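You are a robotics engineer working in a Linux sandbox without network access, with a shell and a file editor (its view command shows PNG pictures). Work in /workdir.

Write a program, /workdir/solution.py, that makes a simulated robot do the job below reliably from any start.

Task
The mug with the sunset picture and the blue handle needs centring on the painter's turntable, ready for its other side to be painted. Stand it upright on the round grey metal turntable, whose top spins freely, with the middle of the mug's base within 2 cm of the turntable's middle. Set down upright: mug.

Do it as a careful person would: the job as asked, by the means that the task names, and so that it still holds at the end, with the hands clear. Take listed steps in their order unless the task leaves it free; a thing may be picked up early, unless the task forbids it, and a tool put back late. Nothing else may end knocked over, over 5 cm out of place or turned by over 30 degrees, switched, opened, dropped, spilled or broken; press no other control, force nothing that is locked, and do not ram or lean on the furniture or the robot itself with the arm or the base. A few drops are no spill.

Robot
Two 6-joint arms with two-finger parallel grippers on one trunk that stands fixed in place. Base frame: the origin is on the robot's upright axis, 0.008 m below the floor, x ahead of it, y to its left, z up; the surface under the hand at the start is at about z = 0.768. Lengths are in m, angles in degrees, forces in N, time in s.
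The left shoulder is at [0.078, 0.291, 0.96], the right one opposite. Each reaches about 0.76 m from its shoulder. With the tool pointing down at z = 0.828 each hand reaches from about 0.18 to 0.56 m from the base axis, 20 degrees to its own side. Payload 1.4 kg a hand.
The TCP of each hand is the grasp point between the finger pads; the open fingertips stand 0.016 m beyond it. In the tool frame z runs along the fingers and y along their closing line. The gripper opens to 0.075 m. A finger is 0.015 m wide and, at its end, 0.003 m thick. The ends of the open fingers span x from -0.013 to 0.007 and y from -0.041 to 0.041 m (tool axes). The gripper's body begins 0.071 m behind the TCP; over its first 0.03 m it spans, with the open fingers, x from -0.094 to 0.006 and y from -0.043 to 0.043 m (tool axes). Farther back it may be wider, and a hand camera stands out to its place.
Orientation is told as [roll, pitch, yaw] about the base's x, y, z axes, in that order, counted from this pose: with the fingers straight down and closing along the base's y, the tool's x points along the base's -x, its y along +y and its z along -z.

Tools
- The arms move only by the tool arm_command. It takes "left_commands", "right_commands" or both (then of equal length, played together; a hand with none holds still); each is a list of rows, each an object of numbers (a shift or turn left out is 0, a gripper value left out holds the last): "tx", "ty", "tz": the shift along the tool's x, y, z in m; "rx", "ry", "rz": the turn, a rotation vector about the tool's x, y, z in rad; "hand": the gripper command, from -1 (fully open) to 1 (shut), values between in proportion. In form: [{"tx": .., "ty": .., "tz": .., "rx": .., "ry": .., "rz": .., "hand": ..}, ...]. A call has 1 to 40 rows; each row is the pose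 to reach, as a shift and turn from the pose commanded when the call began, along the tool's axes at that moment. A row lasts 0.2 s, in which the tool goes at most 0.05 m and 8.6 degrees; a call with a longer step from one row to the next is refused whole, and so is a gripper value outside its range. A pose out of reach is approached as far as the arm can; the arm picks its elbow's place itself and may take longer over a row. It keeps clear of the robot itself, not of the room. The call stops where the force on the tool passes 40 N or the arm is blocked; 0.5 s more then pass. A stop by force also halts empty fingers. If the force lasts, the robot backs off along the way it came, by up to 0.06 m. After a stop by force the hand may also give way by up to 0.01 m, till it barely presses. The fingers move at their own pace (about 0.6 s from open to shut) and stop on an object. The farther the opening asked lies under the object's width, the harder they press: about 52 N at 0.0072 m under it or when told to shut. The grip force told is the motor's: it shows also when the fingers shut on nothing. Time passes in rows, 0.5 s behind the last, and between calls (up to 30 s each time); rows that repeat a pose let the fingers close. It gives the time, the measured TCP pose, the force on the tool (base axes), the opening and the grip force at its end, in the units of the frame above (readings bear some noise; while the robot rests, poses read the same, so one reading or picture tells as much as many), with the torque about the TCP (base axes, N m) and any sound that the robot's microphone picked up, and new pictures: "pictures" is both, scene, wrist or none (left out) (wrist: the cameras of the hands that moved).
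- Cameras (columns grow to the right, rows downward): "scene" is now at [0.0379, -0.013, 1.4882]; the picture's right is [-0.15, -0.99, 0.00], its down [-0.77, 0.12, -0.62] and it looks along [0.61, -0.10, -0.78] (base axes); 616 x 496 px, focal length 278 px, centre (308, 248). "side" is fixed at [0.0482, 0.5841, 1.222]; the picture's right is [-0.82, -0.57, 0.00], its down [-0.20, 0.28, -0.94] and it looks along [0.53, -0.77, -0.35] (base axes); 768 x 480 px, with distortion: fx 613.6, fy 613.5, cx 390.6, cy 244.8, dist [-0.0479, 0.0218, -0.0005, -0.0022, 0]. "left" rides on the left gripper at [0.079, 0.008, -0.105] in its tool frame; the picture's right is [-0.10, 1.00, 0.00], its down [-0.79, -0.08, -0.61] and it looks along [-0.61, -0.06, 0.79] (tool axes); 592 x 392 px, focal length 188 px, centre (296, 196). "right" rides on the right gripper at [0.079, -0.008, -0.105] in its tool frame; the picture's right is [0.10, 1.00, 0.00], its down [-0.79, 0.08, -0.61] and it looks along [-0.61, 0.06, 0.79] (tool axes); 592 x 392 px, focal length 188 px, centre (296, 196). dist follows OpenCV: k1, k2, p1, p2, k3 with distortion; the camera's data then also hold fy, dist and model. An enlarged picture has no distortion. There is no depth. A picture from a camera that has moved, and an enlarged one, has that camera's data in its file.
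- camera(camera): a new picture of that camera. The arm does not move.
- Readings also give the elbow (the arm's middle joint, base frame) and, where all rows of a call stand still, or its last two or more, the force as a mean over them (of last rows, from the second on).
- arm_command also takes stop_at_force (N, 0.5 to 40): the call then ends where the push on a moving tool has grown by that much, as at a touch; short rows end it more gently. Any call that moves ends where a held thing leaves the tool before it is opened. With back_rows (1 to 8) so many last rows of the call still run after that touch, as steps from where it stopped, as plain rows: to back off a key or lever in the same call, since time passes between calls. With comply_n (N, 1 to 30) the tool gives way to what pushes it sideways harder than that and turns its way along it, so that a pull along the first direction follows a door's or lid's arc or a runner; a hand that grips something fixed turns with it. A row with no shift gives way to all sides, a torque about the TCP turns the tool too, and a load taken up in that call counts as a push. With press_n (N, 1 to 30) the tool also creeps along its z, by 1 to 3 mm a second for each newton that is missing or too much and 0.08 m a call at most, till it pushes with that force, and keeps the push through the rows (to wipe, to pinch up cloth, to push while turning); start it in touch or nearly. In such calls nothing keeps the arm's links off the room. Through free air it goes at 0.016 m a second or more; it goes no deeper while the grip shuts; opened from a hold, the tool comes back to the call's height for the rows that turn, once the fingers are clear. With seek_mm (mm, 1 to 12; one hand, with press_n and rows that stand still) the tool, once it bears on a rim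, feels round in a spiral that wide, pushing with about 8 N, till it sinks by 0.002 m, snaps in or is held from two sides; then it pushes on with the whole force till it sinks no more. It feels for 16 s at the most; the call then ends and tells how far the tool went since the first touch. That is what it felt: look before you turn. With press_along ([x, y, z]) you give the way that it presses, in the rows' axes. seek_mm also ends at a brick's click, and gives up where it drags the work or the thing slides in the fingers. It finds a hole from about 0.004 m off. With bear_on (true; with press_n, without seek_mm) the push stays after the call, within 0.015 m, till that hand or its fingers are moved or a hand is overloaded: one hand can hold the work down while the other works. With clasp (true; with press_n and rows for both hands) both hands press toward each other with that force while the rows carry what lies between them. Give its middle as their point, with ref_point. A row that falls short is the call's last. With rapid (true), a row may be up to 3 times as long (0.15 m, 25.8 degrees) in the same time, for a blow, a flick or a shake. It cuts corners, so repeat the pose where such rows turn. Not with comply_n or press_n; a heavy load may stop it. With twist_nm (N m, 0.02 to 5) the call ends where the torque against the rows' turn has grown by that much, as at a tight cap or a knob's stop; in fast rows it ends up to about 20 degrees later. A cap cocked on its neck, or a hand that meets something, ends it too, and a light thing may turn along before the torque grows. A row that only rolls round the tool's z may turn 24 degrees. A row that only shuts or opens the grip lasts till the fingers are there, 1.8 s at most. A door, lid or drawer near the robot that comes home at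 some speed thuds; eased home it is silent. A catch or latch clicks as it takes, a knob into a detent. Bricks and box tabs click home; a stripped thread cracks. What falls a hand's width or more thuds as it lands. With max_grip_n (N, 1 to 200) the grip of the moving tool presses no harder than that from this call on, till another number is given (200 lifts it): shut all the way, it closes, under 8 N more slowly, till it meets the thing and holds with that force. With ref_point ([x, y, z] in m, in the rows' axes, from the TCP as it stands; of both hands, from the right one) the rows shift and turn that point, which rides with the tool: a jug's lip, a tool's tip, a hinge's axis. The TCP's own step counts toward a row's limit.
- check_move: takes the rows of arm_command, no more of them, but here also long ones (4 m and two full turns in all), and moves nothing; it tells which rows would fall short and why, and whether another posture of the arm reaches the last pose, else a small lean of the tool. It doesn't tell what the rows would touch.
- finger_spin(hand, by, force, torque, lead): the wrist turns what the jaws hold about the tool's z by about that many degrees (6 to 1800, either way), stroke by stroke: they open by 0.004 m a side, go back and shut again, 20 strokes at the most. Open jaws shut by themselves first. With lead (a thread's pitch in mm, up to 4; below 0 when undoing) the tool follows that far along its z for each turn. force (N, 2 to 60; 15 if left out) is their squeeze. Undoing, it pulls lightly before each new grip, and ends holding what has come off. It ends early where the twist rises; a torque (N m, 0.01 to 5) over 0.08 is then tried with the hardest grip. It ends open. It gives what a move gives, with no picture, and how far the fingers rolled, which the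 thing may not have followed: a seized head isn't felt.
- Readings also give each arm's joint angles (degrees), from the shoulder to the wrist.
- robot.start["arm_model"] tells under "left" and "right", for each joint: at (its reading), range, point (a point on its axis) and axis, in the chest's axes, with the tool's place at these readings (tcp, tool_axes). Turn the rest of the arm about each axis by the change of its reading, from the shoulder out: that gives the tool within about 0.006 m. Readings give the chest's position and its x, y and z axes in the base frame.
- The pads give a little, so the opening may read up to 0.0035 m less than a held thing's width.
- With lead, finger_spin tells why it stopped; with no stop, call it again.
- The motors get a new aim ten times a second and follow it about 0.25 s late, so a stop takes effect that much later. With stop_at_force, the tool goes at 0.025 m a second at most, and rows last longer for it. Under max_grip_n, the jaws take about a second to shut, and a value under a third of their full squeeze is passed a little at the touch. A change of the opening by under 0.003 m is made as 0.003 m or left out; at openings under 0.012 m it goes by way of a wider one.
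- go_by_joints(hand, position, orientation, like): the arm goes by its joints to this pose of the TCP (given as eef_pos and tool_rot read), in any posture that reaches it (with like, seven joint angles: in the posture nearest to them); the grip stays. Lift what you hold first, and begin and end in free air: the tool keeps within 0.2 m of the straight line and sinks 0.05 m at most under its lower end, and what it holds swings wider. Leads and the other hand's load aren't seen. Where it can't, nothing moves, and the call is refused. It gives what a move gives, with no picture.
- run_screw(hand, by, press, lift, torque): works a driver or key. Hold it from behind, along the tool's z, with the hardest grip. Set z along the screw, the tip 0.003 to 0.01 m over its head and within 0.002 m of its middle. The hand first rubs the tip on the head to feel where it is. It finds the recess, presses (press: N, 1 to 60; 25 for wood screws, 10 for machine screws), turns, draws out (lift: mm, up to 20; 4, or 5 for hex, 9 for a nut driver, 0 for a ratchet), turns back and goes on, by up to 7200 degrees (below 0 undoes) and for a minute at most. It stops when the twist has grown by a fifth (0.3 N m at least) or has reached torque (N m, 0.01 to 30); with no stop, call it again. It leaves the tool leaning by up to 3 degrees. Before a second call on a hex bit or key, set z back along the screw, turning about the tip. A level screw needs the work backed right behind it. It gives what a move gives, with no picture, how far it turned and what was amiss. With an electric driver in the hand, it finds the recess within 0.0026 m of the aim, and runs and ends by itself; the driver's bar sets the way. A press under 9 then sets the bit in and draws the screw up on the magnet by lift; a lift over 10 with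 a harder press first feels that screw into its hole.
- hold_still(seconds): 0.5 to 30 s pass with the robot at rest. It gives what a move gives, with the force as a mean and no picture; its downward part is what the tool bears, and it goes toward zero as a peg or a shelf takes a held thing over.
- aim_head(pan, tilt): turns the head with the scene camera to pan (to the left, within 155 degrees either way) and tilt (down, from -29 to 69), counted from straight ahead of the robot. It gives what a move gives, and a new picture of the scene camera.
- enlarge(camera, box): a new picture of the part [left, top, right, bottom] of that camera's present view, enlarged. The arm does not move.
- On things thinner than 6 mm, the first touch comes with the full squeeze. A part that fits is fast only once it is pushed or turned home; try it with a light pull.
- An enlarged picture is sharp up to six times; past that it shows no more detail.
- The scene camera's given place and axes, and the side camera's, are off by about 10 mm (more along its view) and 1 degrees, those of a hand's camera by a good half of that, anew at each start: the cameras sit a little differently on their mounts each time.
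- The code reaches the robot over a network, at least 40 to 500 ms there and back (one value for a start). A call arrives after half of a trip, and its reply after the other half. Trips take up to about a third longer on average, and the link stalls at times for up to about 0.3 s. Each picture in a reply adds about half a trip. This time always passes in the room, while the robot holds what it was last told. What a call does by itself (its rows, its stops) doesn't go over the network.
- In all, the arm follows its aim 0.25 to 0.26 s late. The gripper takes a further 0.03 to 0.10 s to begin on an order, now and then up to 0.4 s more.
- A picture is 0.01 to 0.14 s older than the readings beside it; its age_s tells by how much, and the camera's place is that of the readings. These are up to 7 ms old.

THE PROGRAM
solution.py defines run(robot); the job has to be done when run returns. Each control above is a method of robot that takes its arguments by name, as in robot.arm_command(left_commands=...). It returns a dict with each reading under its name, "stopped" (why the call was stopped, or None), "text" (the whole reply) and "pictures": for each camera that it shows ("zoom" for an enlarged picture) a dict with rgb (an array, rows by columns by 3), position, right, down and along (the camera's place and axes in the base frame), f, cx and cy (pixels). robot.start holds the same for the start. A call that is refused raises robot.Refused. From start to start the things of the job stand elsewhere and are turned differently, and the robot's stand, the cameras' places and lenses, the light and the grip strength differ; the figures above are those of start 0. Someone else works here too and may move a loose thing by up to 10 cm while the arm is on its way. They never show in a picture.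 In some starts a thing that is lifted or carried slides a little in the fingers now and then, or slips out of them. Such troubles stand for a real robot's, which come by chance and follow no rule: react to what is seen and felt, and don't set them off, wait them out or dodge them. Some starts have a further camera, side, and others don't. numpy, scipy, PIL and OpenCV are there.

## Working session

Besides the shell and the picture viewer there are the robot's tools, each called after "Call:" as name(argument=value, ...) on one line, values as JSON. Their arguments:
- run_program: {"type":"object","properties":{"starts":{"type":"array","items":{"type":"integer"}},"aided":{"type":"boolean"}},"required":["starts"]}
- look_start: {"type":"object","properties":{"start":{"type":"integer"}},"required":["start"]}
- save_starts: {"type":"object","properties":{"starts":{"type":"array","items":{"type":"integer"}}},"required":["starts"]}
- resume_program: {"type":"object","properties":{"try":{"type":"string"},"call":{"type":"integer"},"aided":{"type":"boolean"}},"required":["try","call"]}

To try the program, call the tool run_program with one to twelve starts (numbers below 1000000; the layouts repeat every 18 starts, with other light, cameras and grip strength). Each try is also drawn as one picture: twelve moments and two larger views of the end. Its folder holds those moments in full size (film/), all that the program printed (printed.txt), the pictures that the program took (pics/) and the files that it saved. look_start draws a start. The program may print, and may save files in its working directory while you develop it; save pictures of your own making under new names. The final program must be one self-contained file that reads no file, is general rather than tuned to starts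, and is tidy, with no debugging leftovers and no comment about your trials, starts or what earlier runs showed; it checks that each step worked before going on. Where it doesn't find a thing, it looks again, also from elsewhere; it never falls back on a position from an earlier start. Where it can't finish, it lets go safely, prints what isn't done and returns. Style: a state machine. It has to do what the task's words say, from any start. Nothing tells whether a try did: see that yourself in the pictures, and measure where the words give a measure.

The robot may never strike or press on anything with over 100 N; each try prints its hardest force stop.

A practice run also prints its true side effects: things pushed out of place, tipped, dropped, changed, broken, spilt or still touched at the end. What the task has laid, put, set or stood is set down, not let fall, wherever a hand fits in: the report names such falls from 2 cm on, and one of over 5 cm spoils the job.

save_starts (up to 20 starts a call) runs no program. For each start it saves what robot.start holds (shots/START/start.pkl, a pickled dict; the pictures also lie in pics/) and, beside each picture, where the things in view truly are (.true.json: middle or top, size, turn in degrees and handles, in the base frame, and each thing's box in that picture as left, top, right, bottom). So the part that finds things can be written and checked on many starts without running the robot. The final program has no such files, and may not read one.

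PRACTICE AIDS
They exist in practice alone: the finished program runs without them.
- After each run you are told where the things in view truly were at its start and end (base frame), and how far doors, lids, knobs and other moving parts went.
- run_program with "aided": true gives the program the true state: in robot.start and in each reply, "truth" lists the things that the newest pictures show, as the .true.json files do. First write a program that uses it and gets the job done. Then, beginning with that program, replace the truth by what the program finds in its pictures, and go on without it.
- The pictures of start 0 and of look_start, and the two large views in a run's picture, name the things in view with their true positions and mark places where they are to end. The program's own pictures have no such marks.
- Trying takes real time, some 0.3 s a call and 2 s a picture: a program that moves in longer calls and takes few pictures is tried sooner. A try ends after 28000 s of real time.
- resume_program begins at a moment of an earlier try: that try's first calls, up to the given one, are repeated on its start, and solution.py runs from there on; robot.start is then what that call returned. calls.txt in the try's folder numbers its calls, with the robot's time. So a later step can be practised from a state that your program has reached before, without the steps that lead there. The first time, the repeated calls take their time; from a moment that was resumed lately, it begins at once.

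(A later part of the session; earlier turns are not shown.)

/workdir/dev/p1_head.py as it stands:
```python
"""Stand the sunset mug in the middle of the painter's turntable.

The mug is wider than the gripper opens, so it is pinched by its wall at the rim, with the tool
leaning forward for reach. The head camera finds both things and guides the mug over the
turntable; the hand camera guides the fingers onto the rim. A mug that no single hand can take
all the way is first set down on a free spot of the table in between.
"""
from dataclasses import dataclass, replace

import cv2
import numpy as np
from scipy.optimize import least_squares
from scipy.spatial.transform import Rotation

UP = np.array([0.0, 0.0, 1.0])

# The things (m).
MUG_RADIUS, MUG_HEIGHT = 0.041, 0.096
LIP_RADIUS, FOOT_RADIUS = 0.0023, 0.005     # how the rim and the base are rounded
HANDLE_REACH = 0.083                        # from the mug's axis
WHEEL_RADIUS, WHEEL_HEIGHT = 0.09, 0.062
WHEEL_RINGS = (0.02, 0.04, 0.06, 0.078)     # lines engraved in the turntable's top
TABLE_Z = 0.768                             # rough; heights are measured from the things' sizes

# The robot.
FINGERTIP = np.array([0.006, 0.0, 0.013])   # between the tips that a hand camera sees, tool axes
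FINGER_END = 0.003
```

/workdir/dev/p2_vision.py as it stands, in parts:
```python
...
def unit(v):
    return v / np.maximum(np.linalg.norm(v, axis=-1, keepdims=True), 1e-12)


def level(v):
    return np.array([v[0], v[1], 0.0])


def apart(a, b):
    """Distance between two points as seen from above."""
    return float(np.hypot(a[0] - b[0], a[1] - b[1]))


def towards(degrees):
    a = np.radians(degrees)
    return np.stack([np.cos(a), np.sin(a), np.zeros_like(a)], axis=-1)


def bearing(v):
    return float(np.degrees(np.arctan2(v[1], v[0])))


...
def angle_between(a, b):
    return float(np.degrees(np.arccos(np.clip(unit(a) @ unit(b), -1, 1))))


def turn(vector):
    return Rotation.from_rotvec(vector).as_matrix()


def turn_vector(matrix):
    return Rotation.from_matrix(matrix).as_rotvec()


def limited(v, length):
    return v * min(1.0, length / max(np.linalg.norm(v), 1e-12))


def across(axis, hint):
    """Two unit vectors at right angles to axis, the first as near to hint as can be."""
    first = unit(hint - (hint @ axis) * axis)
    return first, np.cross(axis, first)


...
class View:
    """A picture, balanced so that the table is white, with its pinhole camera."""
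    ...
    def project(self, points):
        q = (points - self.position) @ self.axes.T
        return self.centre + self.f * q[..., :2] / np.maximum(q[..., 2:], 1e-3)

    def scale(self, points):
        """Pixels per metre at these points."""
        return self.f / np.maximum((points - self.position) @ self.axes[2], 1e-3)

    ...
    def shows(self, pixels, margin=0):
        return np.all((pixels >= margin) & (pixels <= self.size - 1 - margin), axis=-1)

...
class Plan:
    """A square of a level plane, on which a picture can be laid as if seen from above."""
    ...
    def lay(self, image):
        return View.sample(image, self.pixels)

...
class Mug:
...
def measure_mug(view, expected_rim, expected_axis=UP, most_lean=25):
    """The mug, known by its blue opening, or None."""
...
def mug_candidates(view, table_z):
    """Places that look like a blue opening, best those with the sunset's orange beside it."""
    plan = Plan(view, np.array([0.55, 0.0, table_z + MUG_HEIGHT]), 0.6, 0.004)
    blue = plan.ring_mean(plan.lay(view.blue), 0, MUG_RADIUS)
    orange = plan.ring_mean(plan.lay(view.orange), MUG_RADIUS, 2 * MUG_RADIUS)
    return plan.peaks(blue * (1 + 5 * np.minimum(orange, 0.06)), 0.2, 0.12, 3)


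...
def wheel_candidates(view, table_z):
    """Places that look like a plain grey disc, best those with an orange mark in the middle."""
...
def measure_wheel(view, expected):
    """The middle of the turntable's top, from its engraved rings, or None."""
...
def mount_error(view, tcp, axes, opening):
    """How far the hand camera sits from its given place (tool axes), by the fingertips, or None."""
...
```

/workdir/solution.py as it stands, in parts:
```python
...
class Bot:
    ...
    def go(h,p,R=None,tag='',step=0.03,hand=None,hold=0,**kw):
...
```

View /workdir/dev/m1.png

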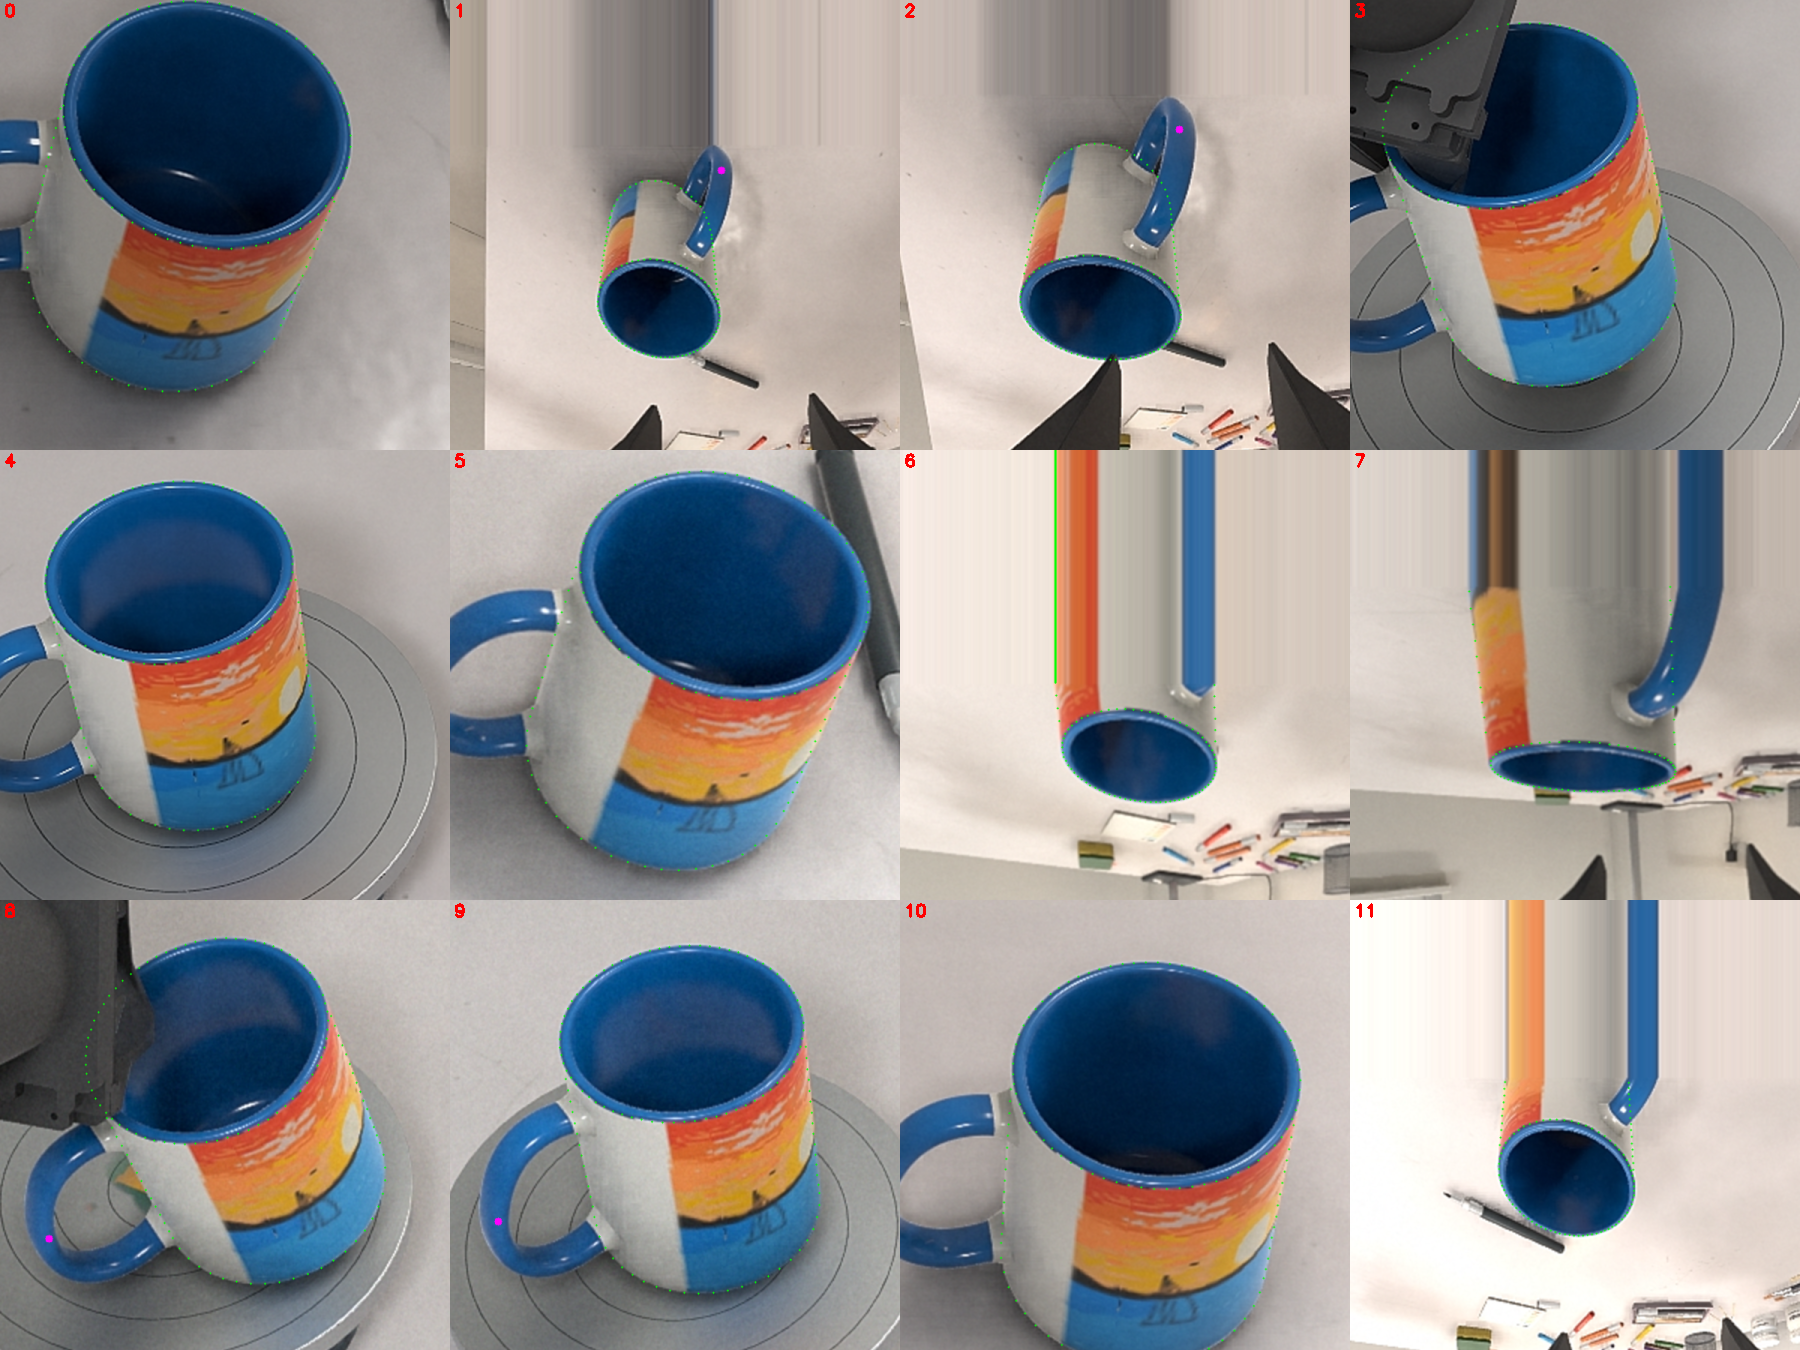

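```bash
cd /workdir && sed -i 's/^WHEEL_RINGS = .*/WHEEL_RINGS = (0.0213, 0.0414, 0.0605, 0.0784)  # lines engraved in the turntable'"'"'s top/' dev/p1_head.py && cat >> dev/p1_head.py <<'E'
FULL_OPENING = 0.075
TOOL_DOWN = np.diag([-1.0, 1.0, -1.0])
SAG = (0.045, 0.045, 0.33)                  # rad of shoulder, elbow, wrist per m of the mug's lever

# How the mug is handled (m, degrees).
PINCH_RADIUS, PINCH_DEPTH, PINCH_AHEAD = 0.037, 0.018, 0.004
STRADDLE = 0.045                            # the opening with which the fingers pass the rim
WALL_OPENINGS = (0.002, 0.018)              # what the gripper reads with the wall in it
HANDLE_CLEARANCE = 38                       # round the rim, from the handle to the pinch
LEAST_LEAN, EASY_LEAN, MOST_LEAN = 28, 48, 60
FAR_ABOVE, JUST_ABOVE = 0.09, 0.055         # the TCP over the pinch, for looking
CARRY_GAP, HOVER_GAP, TOUCH_GAP = 0.028, 0.016, 0.006   # the mug's base over what is under it
WHEEL_BERTH = WHEEL_RADIUS + HANDLE_REACH + 0.02
WELL_CENTRED, CENTRED = 0.012, 0.018
HEAD_AIMS = ((0, 52), (25, 48), (-25, 48), (0, 36), (0, 66))
MOST_ROUNDS = 10
E
cat >> dev/p2_vision.py <<'E'


# ---------------------------------------------------------------- the table

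def free_spots(view, mug):
    """Bare places of the table to which the mug can be taken in a straight line."""
    plan = Plan(view, mug.base, 0.45, 0.004)
    laid = plan.lay(view.rgb)
    window = np.ones((3, 3))
    highest, lowest = cv2.dilate(laid, window), cv2.erode(laid, window)
    taken = (((highest - lowest) / (highest + 0.1)).max(2) > 0.16) | (laid.min(2) < 0.45)
    ring = towards(np.arange(0, 360, 20))
    shape = np.r_[mug.base + (MUG_RADIUS + 0.025) * ring, mug.rim + (MUG_RADIUS + 0.02) * ring,
                  mug.base + 0.06 * mug.handle + 0.04 * ring,
                  mug.rim + 0.06 * mug.handle + 0.04 * ring]
    own = cv2.fillConvexPoly(np.zeros_like(view.blue),
                             cv2.convexHull(view.project(shape).astype(np.int32)), 1)
    free = (~taken | (plan.lay(own) > 0)) & plan.seen
    room = cv2.distanceTransform(free.astype(np.uint8), cv2.DIST_L2, 5) * plan.cell
    cells = 5 * np.argwhere(room[::5, ::5] > HANDLE_REACH)
    middle = len(room) // 2
    ways = np.rint(middle + np.linspace(0, 1, 60)[:, None, None] * (cells - middle)).astype(int)
    passable = room[ways[..., 0], ways[..., 1]].min(0) > 0.035
    return [plan.points[row, column] for row, column in cells[passable]]
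E
cat > dev/p3_arm.py <<'E'


# ---------------------------------------------------------------- the robot

class Interrupted(Exception):
    """A move ended before its last row, or the mug is no longer in the fingers."""


def tool_axes(heading, lean):
    """The tool with its closing line level, leaning from straight down toward heading."""
    return Rotation.from_euler("yz", [-lean, heading], degrees=True).as_matrix() @ TOOL_DOWN


class Arm:
    """One arm. Its joints are soft, so the pose that it is told leads the pose that is wanted."""

    def __init__(self, robot, name):
        self.robot, self.name = robot, name
        self.outward = 1 if name == "left" else -1
        model = robot.start["arm_model"][name]
        joints = np.array(model["point"])
        tool = np.array(model["tool_axes"])
        self.pivot = robot.start["chest position"] + np.r_[joints[0, :2], joints[1, 2]]
        self.shoulder_out = apart(joints[0], joints[1])
        self.upper = np.linalg.norm(joints[3] - joints[1])
        self.fore = np.linalg.norm(joints[4] - joints[3])
        yaw_axis = np.array(model["axis"][5])
        knuckle = joints[5] + ((joints[4] - joints[5]) @ yaw_axis) * yaw_axis
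        self.palm = np.linalg.norm(knuckle - joints[4])
        self.knuckle = tool @ (knuckle - model["tcp"])

        self.loaded = False
        self.head_offset = np.zeros(3)      # from the head camera's places to this arm's readings
        self.mount_errors = []
        self.read(robot.start)
        self.forget_aim()
        if name in robot.start["pictures"]:
            self.corrected(robot.start["pictures"][name])

    def read(self, reply):
        self.tcp = np.array(reply[f"{self.name}_eef_pos"], float)
        angles = reply[f"{self.name}_tool_rot"]
        self.axes = Rotation.from_euler("xyz", angles, degrees=True).as_matrix() @ TOOL_DOWN
        self.opening = reply[f"{self.name}_opening"]

    def forget_aim(self):
        self.aim = self.tcp, self.axes
        self.lead, self.lead_turn = np.zeros(3), np.zeros(3)

    @property
    def pinches_wall(self):
        return WALL_OPENINGS[0] < self.opening < WALL_OPENINGS[1]

    def shoulder_and_wrist(self, tcp, axes):
        knuckle = tcp + axes @ self.knuckle
        out = unit(level(knuckle - self.pivot))
        hinge = np.cross(UP, out)
        return (self.pivot + self.shoulder_out * out,
                knuckle - self.palm * across(hinge, axes[:, 2])[0])

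    def reaches(self, tcp, axes, spare=0.01):
        shoulder, wrist = self.shoulder_and_wrist(tcp, axes)
        return 0.15 < np.linalg.norm(wrist - shoulder) < self.upper + self.fore - spare

    def within_reach(self, tcp, axes, spare):
        """The place drawn level toward the shoulder till the arm reaches it."""
        back = unit(level(self.pivot - tcp))
        places = (tcp + d * back for d in np.arange(0, 0.15, 0.002))
        return next((place for place in places if self.reaches(place, axes, spare)), tcp)

    def sag(self, tcp, axes):
        """About how far the mug's weight shifts and turns the tool."""
        shoulder, wrist = self.shoulder_and_wrist(tcp, axes)
        hinge = np.cross(UP, unit(level(wrist - shoulder)))
        span = np.linalg.norm(wrist - shoulder)
        rise = np.arccos(min(1, (self.upper ** 2 + span ** 2 - self.fore ** 2)
                             / (2 * self.upper * span)))
        elbow = shoulder + self.upper * turn(-rise * hinge) @ unit(wrist - shoulder)
        levers = tcp - np.array([shoulder, elbow, wrist])
        angles = SAG * (np.cross(levers, -UP) @ hinge)
        return angles @ np.cross(hinge, levers), angles.sum() * hinge

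    def command(self, rows):
        reply = self.robot.arm_command(**{f"{self.name}_commands": rows})
        self.read(reply)
        return reply["stopped"]

    def move(self, tcp, axes, step=0.03):
        """Go in a straight line, by step metres a row, easing in and out."""
        place, turned = tcp + self.lead, self.lead_turn
        if self.loaded:
            shift, bend = self.sag(tcp, axes)
            place, turned = place - shift, turned - bend
        axes = turn(turned) @ axes
        place = self.within_reach(place, axes, 0.002)
        from_place, from_axes = self.aim
        shift, swing = from_axes.T @ (place - from_place), turn_vector(from_axes.T @ axes)
        count = max(np.linalg.norm(shift) / step, np.linalg.norm(swing) / (3.5 * step))
        done = np.linspace(0, 1, int(np.clip(np.ceil(count), 1, 40)) + 1)[1:]
        done -= 0.3 * np.sin(2 * np.pi * done) / (2 * np.pi)
        names = ("tx", "ty", "tz", "rx", "ry", "rz")
        stopped = self.command([dict(zip(names, (k * np.r_[shift, swing]).tolist())) for k in done])
        self.aim = place, axes
        if stopped:
            self.forget_aim()
            raise Interrupted(stopped)
        if self.loaded and not self.pinches_wall:
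            raise Interrupted("the mug has left the fingers")

    def settle(self, tcp, axes, step=0.02, within=0.003, tries=3):
        """Go there, and then take up what the readings show to be missing."""
        self.move(tcp, axes, step)
        for _ in range(tries):
            missing, unturned = tcp - self.tcp, turn_vector(axes @ self.axes.T)
            if np.linalg.norm(missing) < within and np.linalg.norm(unturned) < 10 * within:
                break
            self.lead = limited(self.lead + 0.8 * missing, 0.04)
            self.lead_turn = limited(self.lead_turn + 0.8 * unturned, 0.1)
            self.move(tcp, axes, 0.006)
        return float(np.linalg.norm(tcp - self.tcp))

    def relax(self, tcp, axes):
        """Go there slowly while ceasing to bear any load, so that nothing springs on release."""
        self.loaded = False
        self.lead, self.lead_turn = np.zeros(3), np.zeros(3)
        self.move(tcp, axes, 0.004)

    def grip(self, *openings):
        self.command([{"hand": float(np.clip(1 - 2 * o / FULL_OPENING, -1, 1))} for o in openings])

    def rise(self, height):
        self.move(self.tcp + height * UP, self.axes, 0.015)

    def park(self, wide=False):
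        """Out of the head camera's way, high over the table's near edge."""
        place = np.array([0.25, self.outward * (0.55 if wide else 0.44), TABLE_Z + 0.26])
        if np.linalg.norm(self.tcp - place) > 0.03:
            self.lead, self.lead_turn = np.zeros(3), np.zeros(3)
            if self.tcp[2] < TABLE_Z + 0.2:
                self.rise(TABLE_Z + 0.22 - self.tcp[2])
            self.move(place, TOOL_DOWN)
            if np.linalg.norm(self.tcp - place) > 0.012:
                self.forget_aim()
                self.move(place, TOOL_DOWN)

    def corrected(self, picture):
        """The view of the hand camera, from where the fingertips show that it really sits."""
        view = View(picture)
        if self.opening > 0.9 * FULL_OPENING:
            error = mount_error(view, self.tcp, self.axes, self.opening)
            if error is not None:
                self.mount_errors.append(error)
        if self.mount_errors:
            view.position += self.axes @ np.median(self.mount_errors, axis=0)
        return view

    def look(self):
        reply = self.robot.arm_command(**{f"{self.name}_commands": [{"tz": 0.0}]}, pictures="wrist")
        self.read(reply)
        return self.corrected(reply["pictures"][self.name])


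class Eye:
    """A camera that finds things in its whole view and measures them in enlargements."""

    def __init__(self, robot, camera):
        self.robot, self.camera = robot, camera
        self.view = None

    def look(self):
        self.view = View(self.robot.camera(camera=self.camera)["pictures"][self.camera])

    def close_up(self, point, radius):
        size = self.view.size
        half = np.clip(radius * self.view.scale(point) / size[1], 1 / 12, 1 / 2) * size
        middle = np.clip(self.view.project(point), half, size - half)
        box = [int(round(edge)) for edge in np.r_[middle - half, middle + half]]
        return View(self.robot.enlarge(camera=self.camera, box=box)["pictures"]["zoom"])

    def find_wheel(self):
        for place in wheel_candidates(self.view, TABLE_Z):
            top = measure_wheel(self.close_up(place, 0.13), place)
            if top is not None:
                return top
        return None

    def find_mug(self):
        for place in mug_candidates(self.view, TABLE_Z):
            mug = measure_mug(self.close_up(place - 0.04 * UP, 0.115), place)
            if mug is not None:
                return mug
        return None


class Head(Eye):
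    def __init__(self, robot):
        super().__init__(robot, "scene")

    def aim(self, pan, tilt):
        self.view = View(self.robot.aim_head(pan=pan, tilt=tilt)["pictures"]["scene"])

    def close_up(self, point, radius):
        if not self.view.shows(self.view.project(point), radius * self.view.scale(point)):
            way = point - self.view.position
            self.aim(bearing(way), min(angle_between(way, UP) - 90, 68))
        return super().close_up(point, radius)


# ---------------------------------------------------------------- planning

@dataclass
class Pinch:
    """A way of taking the mug's wall."""
    arm: Arm
    lean: float
    side: int           # 1: the wall on the hand's left, -1: on its right
    swing: float        # the tool's heading, from straight out of the shoulder

    @property
    def cost(self):
        return self.lean + 0.4 * abs(self.swing) + 25 * (self.side != self.arm.outward)

    def pose(self, rim):
        """The TCP and the tool's axes for an upright mug with its opening there."""
        aside = np.degrees(np.arctan2(PINCH_RADIUS, apart(rim, self.arm.pivot)))
        heading = bearing(rim - self.arm.pivot) + self.side * aside + self.swing
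        axes = tool_axes(heading, self.lean)
        return (rim + self.side * PINCH_RADIUS * axes[:, 1] + PINCH_AHEAD * towards(heading)
                - PINCH_DEPTH * UP), axes

    def reaches(self, rim):
        return self.arm.reaches(*self.pose(rim + JUST_ABOVE * UP))

    def clears_handle(self, mug):
        wall = self.side * self.pose(mug.rim)[1][:, 1]
        return angle_between(wall, mug.handle) >= HANDLE_CLEARANCE


def lean_needed(arm, base):
    """The least lean with which the arm handles a mug that stands there."""
    leans = range(LEAST_LEAN, MOST_LEAN + 1, 2)
    rim = base + MUG_HEIGHT * UP
    return next((a for a in leans if Pinch(arm, a, arm.outward, 0).reaches(rim)), np.inf)


def best_pinch(arm, mug, goal, most_lean):
    """The easiest pinch with which the arm takes the mug from where it stands to goal, or None."""
    least = lean_needed(arm, goal)
    if least > most_lean:
        return None
    options = [Pinch(arm, lean, side, swing) for lean in range(least, most_lean + 1, 2)
               for side in (1, -1) for swing in range(-48, 49, 6)]
    return next((pinch for pinch in sorted(options, key=lambda p: p.cost)
                 if pinch.clears_handle(mug) and pinch.reaches(mug.rim)), None)
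E
cat > dev/p4_job.py <<'E'


# ---------------------------------------------------------------- the job

class Job:
    """The state machine: each state is a method that returns the next state, or None at the end.

    Places are kept as the head camera sees them; an arm's head_offset turns them into its readings.
    """

    def __init__(self, robot):
        self.robot = robot
        self.head = Head(robot)
        self.arms = [Arm(robot, "left"), Arm(robot, "right")]
        self.arm = self.arms[0]
        self.mug = None         # as last seen standing
        self.wheel = None       # the middle of the turntable's top
        self.spot = None        # where the mug is to go, if not onto the turntable
        self.pinch = None
        self.pinch_pose = None
        self.in_hand = None     # the held mug, from the TCP in the tool's axes
        self.rounds = 0
        self.set_downs = 0
        self.mishaps = 0
        self.trouble = ""

    def run(self):
        state = self.survey
        while state is not None:
            try:
                state = state()
            except (Interrupted, self.robot.Refused) as mishap:
                print(f"{state.__name__} was interrupted: {mishap}")
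                self.mishaps += 1
                self.trouble = f"the moves keep being interrupted ({mishap})"
                state = self.recover if self.mishaps < MOST_ROUNDS else self.give_up

    # ---- states

    def survey(self):
        """With both hands clear, find the mug and the turntable."""
        self.mug = self.wheel = self.spot = None
        for eye in self.vantage_points():
            if self.wheel is None:
                self.wheel = eye.find_wheel()
            if self.mug is None:
                self.mug = eye.find_mug()
            if self.mug is not None and self.wheel is not None:
                return self.inspect if self.mug_on_wheel else self.plan
        missing = "the turntable" if self.wheel is None else "an upright sunset mug"
        return self.fail(f"{missing} could not be found")

    def inspect(self):
        """Measure the mug against the turntable in one picture, once both have had time to rest."""
        self.robot.hold_still(seconds=2)
        mug = self.look_at_goal(self.mug)
        if mug is not None:
            self.mug = mug
        off = self.off_goal(self.mug)
        allowed = WELL_CENTRED if self.rounds < MOST_ROUNDS // 2 else CENTRED
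        if off < allowed and self.mug_on_wheel and angle_between(self.mug.axis, UP) < 8:
            print(f"Done: the mug stands on the turntable, {1000 * off:.0f} mm from its middle.")
            return None
        return self.plan

    def plan(self):
        """Choose the hand, and whether the mug goes to the turntable at once."""
        self.rounds += 1
        if self.rounds > MOST_ROUNDS:
            return self.fail("too many attempts have failed")
        needs = {arm: lean_needed(arm, self.wheel + arm.head_offset) for arm in self.arms}
        placer = min(needs, key=needs.get)
        if needs[placer] > MOST_LEAN:
            return self.fail("the turntable is out of reach")
        self.pinch = self.easiest_pinch(max(EASY_LEAN, needs[placer]))
        if self.pinch is None and not self.mug_on_wheel:
            self.spot = self.handover_spot(placer)
        self.pinch = self.pinch or self.easiest_pinch(MOST_LEAN)
        if self.pinch is None:
            return self.fail("the mug is out of reach")
        self.arm = self.pinch.arm
        return self.approach

    def approach(self):
        """Follow the mug with the hand camera till it is at rest just under the fingers."""
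        arm = self.arm
        if arm.opening < 0.95 * FULL_OPENING:
            arm.grip(FULL_OPENING)
        most_lean = min(max(self.pinch.lean, EASY_LEAN) + 6, MOST_LEAN)
        rim = self.mug.rim + arm.head_offset
        tcp, axes = self.pinch.pose(rim)
        height, from_head = FAR_ABOVE, None
        for _ in range(8):
            arm.move(arm.within_reach(tcp + height * UP, axes, 0.008), axes)
            seen = measure_mug(arm.look(), rim)
            if seen is None:
                break
            # The mug stands upright, so its seeming lean is the error of the wrist's readings.
            skew = np.cross(seen.axis, UP)
            before, rim = rim, arm.tcp + turn(skew) @ (seen.rim - arm.tcp)
            at_rest = np.linalg.norm(rim - before) < 0.006
            if at_rest and from_head is not None:
                arm.head_offset = rim - from_head.rim
            ready = at_rest and height == JUST_ABOVE
            if not ready:
                from_head = measure_mug(self.head.close_up(rim - 0.04 * UP, 0.125), rim)
            self.mug = Mug(rim - arm.head_offset, UP, (from_head or self.mug).handle)
            if not (ready and self.pinch_still_serves()):
                ready = False
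                self.pinch = self.pinch_for(arm, most_lean)
                if self.pinch is None:
                    break
            tcp, axes = self.pinch.pose(rim)
            ahead = np.cross(axes[:, 1], UP)
            axes = turn(-(skew @ ahead) * ahead) @ axes
            if ready:
                self.pinch_pose = tcp, axes
                return self.straddle
            height = JUST_ABOVE if apart(tcp, arm.tcp) < 0.05 else FAR_ABOVE
        return self.survey

    def straddle(self):
        """Lower the fingers to either side of the wall, and see that the mug is still there."""
        arm = self.arm
        tcp, axes = self.pinch_pose
        arm.grip(STRADDLE)
        arm.settle(tcp + (JUST_ABOVE - 0.01) * UP, axes, tries=1)
        if not self.mug_has_moved():
            arm.move(tcp, axes, 0.008)
            if not self.mug_has_moved() and arm.settle(tcp, axes, tries=2) < 0.009:
                return self.close
        return self.withdraw

    def close(self):
        arm = self.arm
        arm.grip(0, 0)
        if not arm.pinches_wall:
            return self.release
        self.note_in_hand(self.mug)
        self.set_downs = 0
        return self.lift

    def lift(self):
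        """Raise the mug a little and see how it hangs."""
        self.arm.loaded = True
        stood = self.held.base
        self.bring(stood + CARRY_GAP * UP, within=0.008)
        mug = self.look_at_held()
        if mug is not None and apart(mug.base, stood) > 0.05:
            return self.put_back
        return self.carry

    def carry(self):
        """Climb to the goal's height short of the turntable, then go over it."""
        self.pinch.swing = 0
        base, over = self.held.base, self.goal + CARRY_GAP * UP
        if over[2] > base[2] + 0.01:
            short = over - limited(level(over - base), WHEEL_BERTH)
            self.bring(short, within=0.007)
            self.look_at_held()
            if self.held.base[2] < over[2] - 0.01:
                self.bring(short, within=0.007)
            if self.held.base[2] < self.goal[2] + 0.012:
                return self.put_back
        self.bring(over, within=0.008)
        return self.align

    def align(self):
        """Hold the mug upright, close over the goal, as the head camera sees both."""
        for _ in range(5):
            mug = self.look_at_goal(self.held)
            if mug is not None:
                self.note_in_hand(mug)
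            held = self.held
            if (apart(held.base, self.goal) < 0.005 and angle_between(held.axis, UP) < 4
                    and held.base[2] < self.goal[2] + HOVER_GAP + 0.006):
                break
            gap = HOVER_GAP if apart(held.base, self.goal) < 0.04 else CARRY_GAP
            self.bring(self.goal + gap * UP, step=0.01)
        if apart(self.held.base, self.goal) > MUG_RADIUS and self.spot is None:
            return self.put_back
        return self.set_down

    def set_down(self):
        """Lower the mug till it stands, and look at it there before letting go."""
        arm = self.arm
        self.set_downs += 1
        self.bring(self.goal + TOUCH_GAP * UP, step=0.005, tries=1)
        arm.relax(*self.carrying_pose(self.goal - 0.003 * UP))
        if not arm.pinches_wall:
            return self.release
        mug = self.look_at_goal(self.held)
        if mug is None or self.set_downs >= 3:
            return self.release
        self.note_in_hand(mug)
        stands = mug.base[2] < self.goal[2] + 0.012
        if stands and (self.spot is not None or self.off_goal(mug) < 0.009):
            return self.release
        arm.loaded = True
        self.bring(level(mug.base) + (self.goal[2] + HOVER_GAP) * UP, step=0.01, within=0.006)
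        return self.align

    def put_back(self):
        self.spot = self.mug.base
        over = level(self.spot) + max(self.held.base[2], self.spot[2] + HOVER_GAP) * UP
        self.bring(over, within=0.008)
        return self.align

    def release(self):
        arm = self.arm
        arm.loaded, self.in_hand = False, None
        arm.grip(min(arm.opening + 0.005, STRADDLE), STRADDLE)
        if arm.opening < STRADDLE - 0.01:
            arm.grip(STRADDLE, STRADDLE)
        return self.withdraw

    def withdraw(self):
        """Draw the fingers straight up out of the mug."""
        self.arm.settle(self.arm.tcp + JUST_ABOVE * UP, self.arm.axes, 0.012, within=0.01, tries=2)
        return self.survey

    def recover(self):
        """After a stop: put the mug back if it is still held, else begin afresh."""
        if self.in_hand is not None and self.arm.pinches_wall:
            return self.put_back if self.arm.loaded else self.release
        return self.release if self.arm.opening < STRADDLE - 0.01 else self.survey

    def give_up(self):
        arm = self.arm
        try:
            if self.in_hand is not None and arm.pinches_wall:
                self.bring(level(self.mug.base) + self.held.base[2] * UP, tries=0)
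                arm.relax(*self.carrying_pose(self.mug.base))
                self.release()
                self.withdraw()
            arm.park()
        except (Interrupted, self.robot.Refused) as mishap:
            print(f"The hand could not be cleared: {mishap}")
        print(f"Not done: the mug is not centred on the turntable, as {self.trouble}.")
        return None

    def fail(self, trouble):
        self.trouble = trouble
        return self.give_up

    # ---- looking

    def vantage_points(self):
        """Yield cameras with fresh views: the head at several aims, then the hands' cameras."""
        for number, (pan, tilt) in enumerate(HEAD_AIMS):
            for arm in self.arms:
                arm.park(wide=number > 0)
            self.head.aim(pan, tilt)
            yield self.head
        for arm in self.arms:
            eye = Eye(self.robot, arm.name)
            for heading in (10, -50):
                arm.move(np.array([0.36, arm.outward * 0.2, TABLE_Z + 0.28]),
                         tool_axes(arm.outward * heading, 10))
                eye.look()
                yield eye
            arm.park()

    def mug_has_moved(self):
        mug = measure_mug(self.head.close_up(self.mug.middle, 0.14), self.mug.rim)
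        return mug is not None and apart(mug.rim, self.mug.rim) > 0.009

    def look_at_held(self):
        held = self.held
        mug = measure_mug(self.head.close_up(held.middle, 0.115), held.rim, held.axis, 45)
        if mug is not None:
            self.note_in_hand(mug)
        return mug

    def look_at_goal(self, expected):
        """Measure the mug near its goal, and the turntable anew in the same picture."""
        view = self.head.close_up(self.goal + 0.05 * UP, 0.13)
        if self.spot is None:
            top = measure_wheel(view, self.wheel)
            if top is None:
                self.head.look()
                top = self.head.find_wheel()
            if top is not None:
                self.wheel = top
        return measure_mug(view, expected.rim, expected.axis, 45)

    @property
    def goal(self):
        return self.wheel if self.spot is None else self.spot

    @property
    def mug_on_wheel(self):
        base = self.mug.base
        return apart(base, self.wheel) < WHEEL_RADIUS and abs(base[2] - self.wheel[2]) < 0.03

    def off_goal(self, mug):
        """How far from the goal the mug's base is, given that it stands at the goal's height."""
        sight = mug.base - self.head.view.position
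        return apart(mug.base + sight * (self.goal[2] - mug.base[2]) / sight[2], self.goal)

    # ---- choosing

    def pinch_for(self, arm, most_lean):
        mug = replace(self.mug, rim=self.mug.rim + arm.head_offset)
        return best_pinch(arm, mug, self.goal + arm.head_offset, most_lean)

    def easiest_pinch(self, most_lean):
        pinches = filter(None, (self.pinch_for(arm, most_lean) for arm in self.arms))
        return min(pinches, key=lambda pinch: pinch.cost, default=None)

    def pinch_still_serves(self):
        return self.pinch.lean >= lean_needed(self.arm, self.goal + self.arm.head_offset)

    def handover_spot(self, placer):
        """A bare place of the table that both hands reach with ease, or None."""
        def effort(spot):
            stretch = max(apart(spot, arm.pivot) for arm in self.arms)
            return max(stretch, 0.54) + 0.2 * apart(spot, self.mug.base)

        self.head.look()
        now = apart(self.mug.base, placer.pivot)
        return min((spot for spot in free_spots(self.head.view, self.mug)
                    if apart(spot, self.wheel) > WHEEL_BERTH + 0.01
                    and apart(spot, placer.pivot) < now - 0.04), key=effort, default=None)

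    # ---- the mug in the hand

    def note_in_hand(self, mug):
        arm = self.arm
        parts = (mug.rim + arm.head_offset - arm.tcp, mug.axis, mug.handle)
        self.in_hand = Mug(*(arm.axes.T @ part for part in parts))

    @property
    def held(self):
        arm, mug = self.arm, self.in_hand
        return Mug(arm.tcp + arm.axes @ mug.rim - arm.head_offset,
                   arm.axes @ mug.axis, arm.axes @ mug.handle)

    def carrying_pose(self, base):
        """The tool's pose that has the held mug's base there, as upright as the reach allows."""
        base = base + self.arm.head_offset
        plain = self.pinch.pose(base + MUG_HEIGHT * UP)[1]
        righting = np.cross(plain @ self.in_hand.axis, UP)
        for share in np.linspace(1, 0, 11):
            axes = turn(share * righting) @ plain
            tcp = base - axes @ self.in_hand.base
            if self.arm.reaches(tcp, axes, 0.006):
                break
        return tcp, axes

    def bring(self, base, **how):
        self.arm.settle(*self.carrying_pose(base), **how)


def run(robot):
    Job(robot).run()
E
cat > dev/harness.py <<'E'


# ======== development harness
import pickle, sys, time
class Proxy:
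    def __init__(s, robot):
        s._r=robot; s.start=robot.start; s.Refused=robot.Refused; s.log=[('start','start',{},robot.start)]; s.job=None; s.n=0
    def __getattr__(s, name):
        f=getattr(s._r,name)
        def call(**kw):
            fr=sys._getframe(1); st=[]
            while fr and fr.f_code.co_name!='run': st.append(fr.f_code.co_name); fr=fr.f_back
            rep=f(**kw); s.n+=1; tag=st[-1] if st else ''
            s.log.append((tag,name,kw,rep))
            T={t['name']:t for t in rep.get('truth',[])}; m=T.get('sunset mug'); w=T.get('middle of the banding wheel'); tr=''
            if m:
                a=np.radians(m['yaw']); c=np.array(m['centre'])+[0.021*np.cos(a),0.021*np.sin(a),-0.048]
                tr=' | mug %s y%d t%d'%(_mm(c),m['yaw'],m['tilt'])
            if w: tr+=' w%d'%w['yaw']
            if name=='arm_command':
                h='left' if 'left_commands' in kw else 'right'
                extra=[l for l in rep['text'].split('\n') if 'sound' in l or 'heard' in l]
                print('#%d %s/%s %s t%.0f %s %s o%.1f'%(s.n,tag,st[1] if len(st)>2 else st[0],h[0],rep['t'],_mm(rep[h+'_eef_pos']),np.round(rep[h+'_tool_rot']).astype(int),1000*rep[h+'_opening'])+tr,rep['stopped'] or '',*extra)
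            return rep
        return call
def _mm(v): return str(np.round(np.array(v)*1000).astype(int).tolist()).replace(',','')
def _wrap(name,fmt):
    f=globals()[name]
    def g(*a,**k):
        r=f(*a,**k); print('   ',name,None if r is None else fmt(r)); return r
    globals()[name]=g
_wrap('measure_mug',lambda m:'base %s lean %s h%d'%(_mm(m.base),np.round(np.degrees(m.axis[:2]),1),bearing(m.handle)))
_wrap('measure_wheel',_mm)
_wrap('best_pinch',lambda p:(p.arm.name,p.lean,p.side,p.swing))
def run(robot):
    p=Proxy(robot)
    out=sys.stdout; sys.stdout=open('trace.txt','w')
    try:
        job=Job(p); p.job=job
        if 'EXTRA' in globals(): EXTRA(job)
        job.run()
    finally:
        sys.stdout.close(); sys.stdout=out
        pickle.dump(p.log,open('log.pkl','wb'))
        seq=[]
        for e in p.log[1:]:
            if not seq or seq[-1]!=e[0]: seq.append(e[0])
        print(' '.join(seq))
        print(''.join(l for l in open('trace.txt') if l[0] not in '# '))
E
cat > dev/build.sh <<'E'
cd /workdir; cat dev/p1_head.py dev/p2_vision.py dev/p3_arm.py dev/p4_job.py "$@" > solution.py; python3 -c "import solution"
E
sh dev/build.sh dev/harness.py; df -h /workdir | tail -1
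```

```text
/dev/vda        252G  1.7G   80G   3% /
```

Call:
run_program(starts=[0,5,14], aided=true)

```text
start 0: the program ran to its end; ended at 73 s after 57 calls; force stops 0; side effects: none; picture: runs/006_start0/film.png
truly, at the start (base frame, m): sunset mug middle [0.416, -0.13, 0.816], turned -91.0 degrees; middle of the banding wheel top [0.557, 0.134, 0.83], turned -91.0 degrees; wheel head middle [0.557, 0.134, 0.824], turned to -0.0 degrees (shut 0.0, open 360.0); banding wheel middle [0.557, 0.134, 0.788], turned -91.0 degrees; black paint marker middle [0.556, -0.266, 0.774], turned -91.0 degrees
truly, at the end (base frame, m): sunset mug middle [0.545, 0.151, 0.878], turned -49.0 degrees; middle of the banding wheel top [0.557, 0.134, 0.83], turned -97.0 degrees
truly, parts that move: wheel head turns from 0 (shut) to 360 (open) degrees: -0 at the start, -5.7 to -0 on the way, -5.7 at the end; nib of the black marker slides from 0 (shut) to 3 (open) mm: -0 at the start, -0 to -0 on the way, -0 at the end
survey approach straddle close lift carry align set_down release withdraw survey give_up
Not done: the mug is not centred on the turntable, as the turntable is out of reach.

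start 5: the program ran to its end; ended at 89 s after 60 calls; force stops 0; side effects: none; picture: runs/006_start5/film.png
truly, at the start (base frame, m): sunset mug middle [0.497, -0.153, 0.804], turned -94.0 degrees; middle of the banding wheel top [0.628, 0.09, 0.818], turned -94.0 degrees; wheel head middle [0.628, 0.09, 0.811], turned to -0.0 degrees (shut 0.0, open 360.0); banding wheel middle [0.628, 0.09, 0.776], turned -94.0 degrees
truly, at the end (base frame, m): sunset mug middle [0.616, 0.11, 0.866], turned -63.0 degrees; middle of the banding wheel top [0.628, 0.09, 0.818], turned -90.0 degrees
truly, parts that move: wheel head turns from 0 (shut) to 360 (open) degrees: -0 at the start, -0 to 3.6 on the way, 3.6 at the end; nib of the black marker slides from 0 (shut) to 3 (open) mm: -0 at the start, -0 to -0 on the way, -0 at the end
survey approach straddle close lift carry align set_down release withdraw survey inspect
Done: the mug stands on the turntable, 3 mm from its middle.

start 14: the program ran to its end; ended at 136 s after 128 calls; force stops 0; side effects: none; picture: runs/006_start14/film.png
truly, at the start (base frame, m): sunset mug middle [0.521, -0.2, 0.8], turned -89.0 degrees; middle of the banding wheel top [0.57, 0.1, 0.814], turned -89.0 degrees; wheel head middle [0.57, 0.1, 0.808], turned to -0.0 degrees (shut 0.0, open 360.0); banding wheel middle [0.57, 0.1, 0.772], turned -89.0 degrees; black paint marker middle [0.583, -0.3, 0.759], turned -89.0 degrees
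truly, at the end (base frame, m): sunset mug middle [0.545, 0.102, 0.862], turned -6.0 degrees; middle of the banding wheel top [0.57, 0.1, 0.814], turned -88.0 degrees; black paint marker middle [0.583, -0.3, 0.759], turned -89.0 degrees; wheel head middle [0.57, 0.1, 0.808], turned to 1.2 degrees (shut 0.0, open 360.0)
truly, parts that move: wheel head turns from 0 (shut) to 360 (open) degrees: -0 at the start, -0 to 1.2 on the way, 1.2 at the end; nib of the black marker slides from 0 (shut) to 3 (open) mm: -0 at the start, -0 to -0 on the way, -0 at the end
survey plan approach straddle close lift carry align set_down release withdraw survey approach straddle close lift carry align set_down release withdraw survey inspect
Done: the mug stands on the turntable, 4 mm from its middle.
```

```bash
cd /workdir; cat runs/006_start0/trace.txt | sed 's/measure_//' | cut -c1-130; du -sh runs/006_start14
```

```text
#1 survey/move l t3 [250 440 1028] [0 0 0] o74.9 | mug [416 -151 768] y-91 t0 w-91 
#2 survey/move r t6 [249 -439 1028] [-1  0  0] o74.9 | mug [416 -151 768] y-91 t0 w-91 
    wheel [565 148 837]
    mug base [427 -139 771] lean [-0.3 -1.2] h93
    best_pinch ('left', 30, 1, 0)
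    best_pinch None
#6 approach/move l t13 [448 -108 941] [  0 -30 -46] o74.9 | mug [416 -151 768] y-91 t0 w-91 
#7 approach/look l t14 [448 -109 941] [  0 -30 -46] o74.9 | mug [416 -151 768] y-91 t0 w-91 
    mug base [416 -177 790] lean [-0.7  5. ] h90
    mug base [428 -139 770] lean [-0.4 -1.3] h93
    best_pinch ('left', 34, 1, 0)
#9 approach/move l t16 [446 -140 917] [ -3 -34 -47] o74.9 | mug [416 -151 768] y-91 t0 w-91 
#10 approach/look l t17 [445 -140 917] [ -3 -34 -47] o74.9 | mug [416 -151 768] y-91 t0 w-91 
    mug base [412 -177 788] lean [-0.3  5.9] h87
#11 straddle/grip l t18 [445 -140 912] [ -3 -34 -47] o45.1 | mug [416 -151 768] y-91 t0 w-91 
#12 straddle/move l t19 [441 -140 898] [ -4 -33 -47] o45.1 | mug [416 -151 768] y-91 t0 w-91 
#13 straddle/move l t21 [442 -142 905] [ -4 -34 -47] o45.1 | mug [416 -151 768] y-91 t0 w-91 
    mug base [428 -139 770] lean [-0.4 -1.3] h93
#15 straddle/move l t23 [442 -142 865] [ -4 -34 -47] o45.1 | mug [416 -151 768] y-91 t0 w-91 
    mug base [428 -139 770] lean [-0.4 -1.2] h93
#17 straddle/move l t25 [442 -142 865] [ -4 -34 -47] o45.1 | mug [416 -151 768] y-91 t0 w-91 
#18 close/grip l t26 [442 -143 865] [ -4 -34 -47] o6.2 | mug [418 -159 768] y-83 t2 w-91 
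#19 lift/move l t28 [446 -145 895] [ -4 -35 -47] o6.0 | mug [422 -161 797] y-83 t2 w-91 
    mug base [434 -152 799] lean [-0.2  1.5] h101
#21 carry/move l t30 [497 -22 960] [ -2 -34 -35] o6.0 | mug [476 -49 865] y-71 t1 w-91 
    mug base [488 -38 868] lean [-0.9  0.4] h110
#23 carry/move l t34 [561 169 962] [ -3 -34 -14] o6.0 | mug [552 133 872] y-49 t2 w-91 
    wheel [565 148 837]
    mug base [561 145 879] lean [-1.   0.8] h131
#25 align/move l t36 [569 169 955] [ -2 -35 -14] o6.0 | mug [561 131 865] y-49 t3 w-91 
#26 align/move l t37 [568 171 937] [ -2 -33 -15] o6.0 | mug [558 134 848] y-50 t1 w-91 
    wheel [565 148 837]
    mug base [567 148 855] lean [-0.3  0.2] h130
#28 set_down/move l t39 [568 171 928] [ -2 -33 -15] o6.0 | mug [557 135 839] y-50 t1 w-91 
#29 set_down/move l t40 [567 171 922] [ -2 -32 -15] o6.0 | mug [557 136 833] y-49 t1 w-91 
#30 set_down/move l t42 [568 170 919] [ -2 -33 -15] o6.0 | mug [559 135 830] y-49 t1 w-97 
    wheel [565 148 837]
    mug base [567 149 837] lean [-0.3 -0.1] h130
#32 release/grip l t44 [568 171 916] [ -2 -33 -15] o45.1 | mug [559 135 830] y-49 t0 w-97 
#33 withdraw/move l t46 [568 171 973] [ -2 -33 -15] o45.1 | mug [559 135 830] y-49 t0 w-97 
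#34 survey/move l t50 [254 439 1026] [0 0 0] o45.1 | mug [559 135 830] y-49 t0 w-97 
    wheel None
    wheel None
    wheel None
    wheel None
    mug base [567 149 837] lean [-0.1 -0.6] h135
#41 survey/move l t56 [250 538 1028] [1 0 0] o45.1 | mug [559 135 830] y-49 t0 w-97 
#42 survey/move l t57 [250 541 1026] [0 0 0] o45.1 | mug [559 135 830] y-49 t0 w-97 
#43 survey/move r t58 [252 -542 1027] [-2 -1  0] o74.9 | mug [559 135 830] y-49 t0 w-97 
    wheel None
    wheel None
    wheel None
    wheel None
    wheel None
    wheel None
    wheel None
    wheel None
    wheel [1049 230 792]
#57 give_up/move l t73 [250 433 1024] [0 0 0] o45.1 | mug [559 135 830] y-49 t0 w-97 
Not done: the mug is not centred on the turntable, as the turntable is out of reach.
99M	runs/006_start14
```

```bash
cd /workdir && for s in 5 14; do grep -B1 -A2 "close/grip" runs/006_start$s/trace.txt | cut -c1-110; grep best_pinch runs/006_start$s/trace.txt | uniq | tr -d '\n'; echo; done
cat > dev/extra_side.py <<'E'
def EXTRA(job):
    lift=job.lift
    def shot():
        e=Eye(job.robot,'side'); e.look(); e.close_up(job.arm.tcp,0.06)
        return None
    job.lift=shot
E
sh dev/build.sh dev/harness.py dev/extra_side.py
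```

```text
#17 straddle/move l t26 [522 -159 846] [  3 -46 -47] o45.0 | mug [496 -174 756] y-94 t0 w-94 
#18 close/grip l t28 [523 -158 844] [  3 -46 -47] o8.5 | mug [498 -176 756] y-90 t1 w-94 
#19 lift/move l t30 [523 -158 863] [  4 -46 -48] o8.5 | mug [498 -175 773] y-90 t1 w-94 
#20 lift/move l t31 [524 -159 867] [  4 -46 -48] o8.5 | mug [498 -176 776] y-90 t1 w-94 
    best_pinch ('left', 48, 1, 0)    best_pinch None    best_pinch ('left', 46, 1, 0)
#25 straddle/move r t26 [503 -253 859] [ -8 -28  10] o45.0 | mug [521 -221 752] y-89 t0 w-89 
#26 close/grip r t27 [509 -251 862] [ -8 -30  10] o3.7 | mug [504 -213 755] y-58 t2 w-89 
#27 lift/move r t29 [506 -250 878] [ -8 -29  10] o3.6 | mug [505 -220 759] y-62 t9 w-89 
#28 lift/move r t30 [509 -251 886] [ -8 -29  10] o3.5 | mug [509 -221 767] y-62 t9 w-89 
--
#57 straddle/move l t65 [441 -73 833] [  3 -32 -46] o45.0 | mug [409 -93 752] y-40 t0 w-89 
#58 close/grip l t66 [441 -74 833] [  3 -32 -46] o6.7 | mug [413 -101 753] y-32 t1 w-89 
#59 lift/move l t68 [439 -70 842] [  4 -31 -46] o6.7 | mug [410 -95 761] y-32 t1 w-89 
#60 lift/move l t69 [443 -75 861] [  4 -32 -46] o6.7 | mug [415 -100 780] y-32 t1 w-89 
    best_pinch None    best_pinch ('left', 60, -1, -12)    best_pinch ('right', 28, -1, 0)    best_pinch ('left', 32, 1, 0)    best_pinch None    best_pinch ('left', 32, 1, 0)
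```

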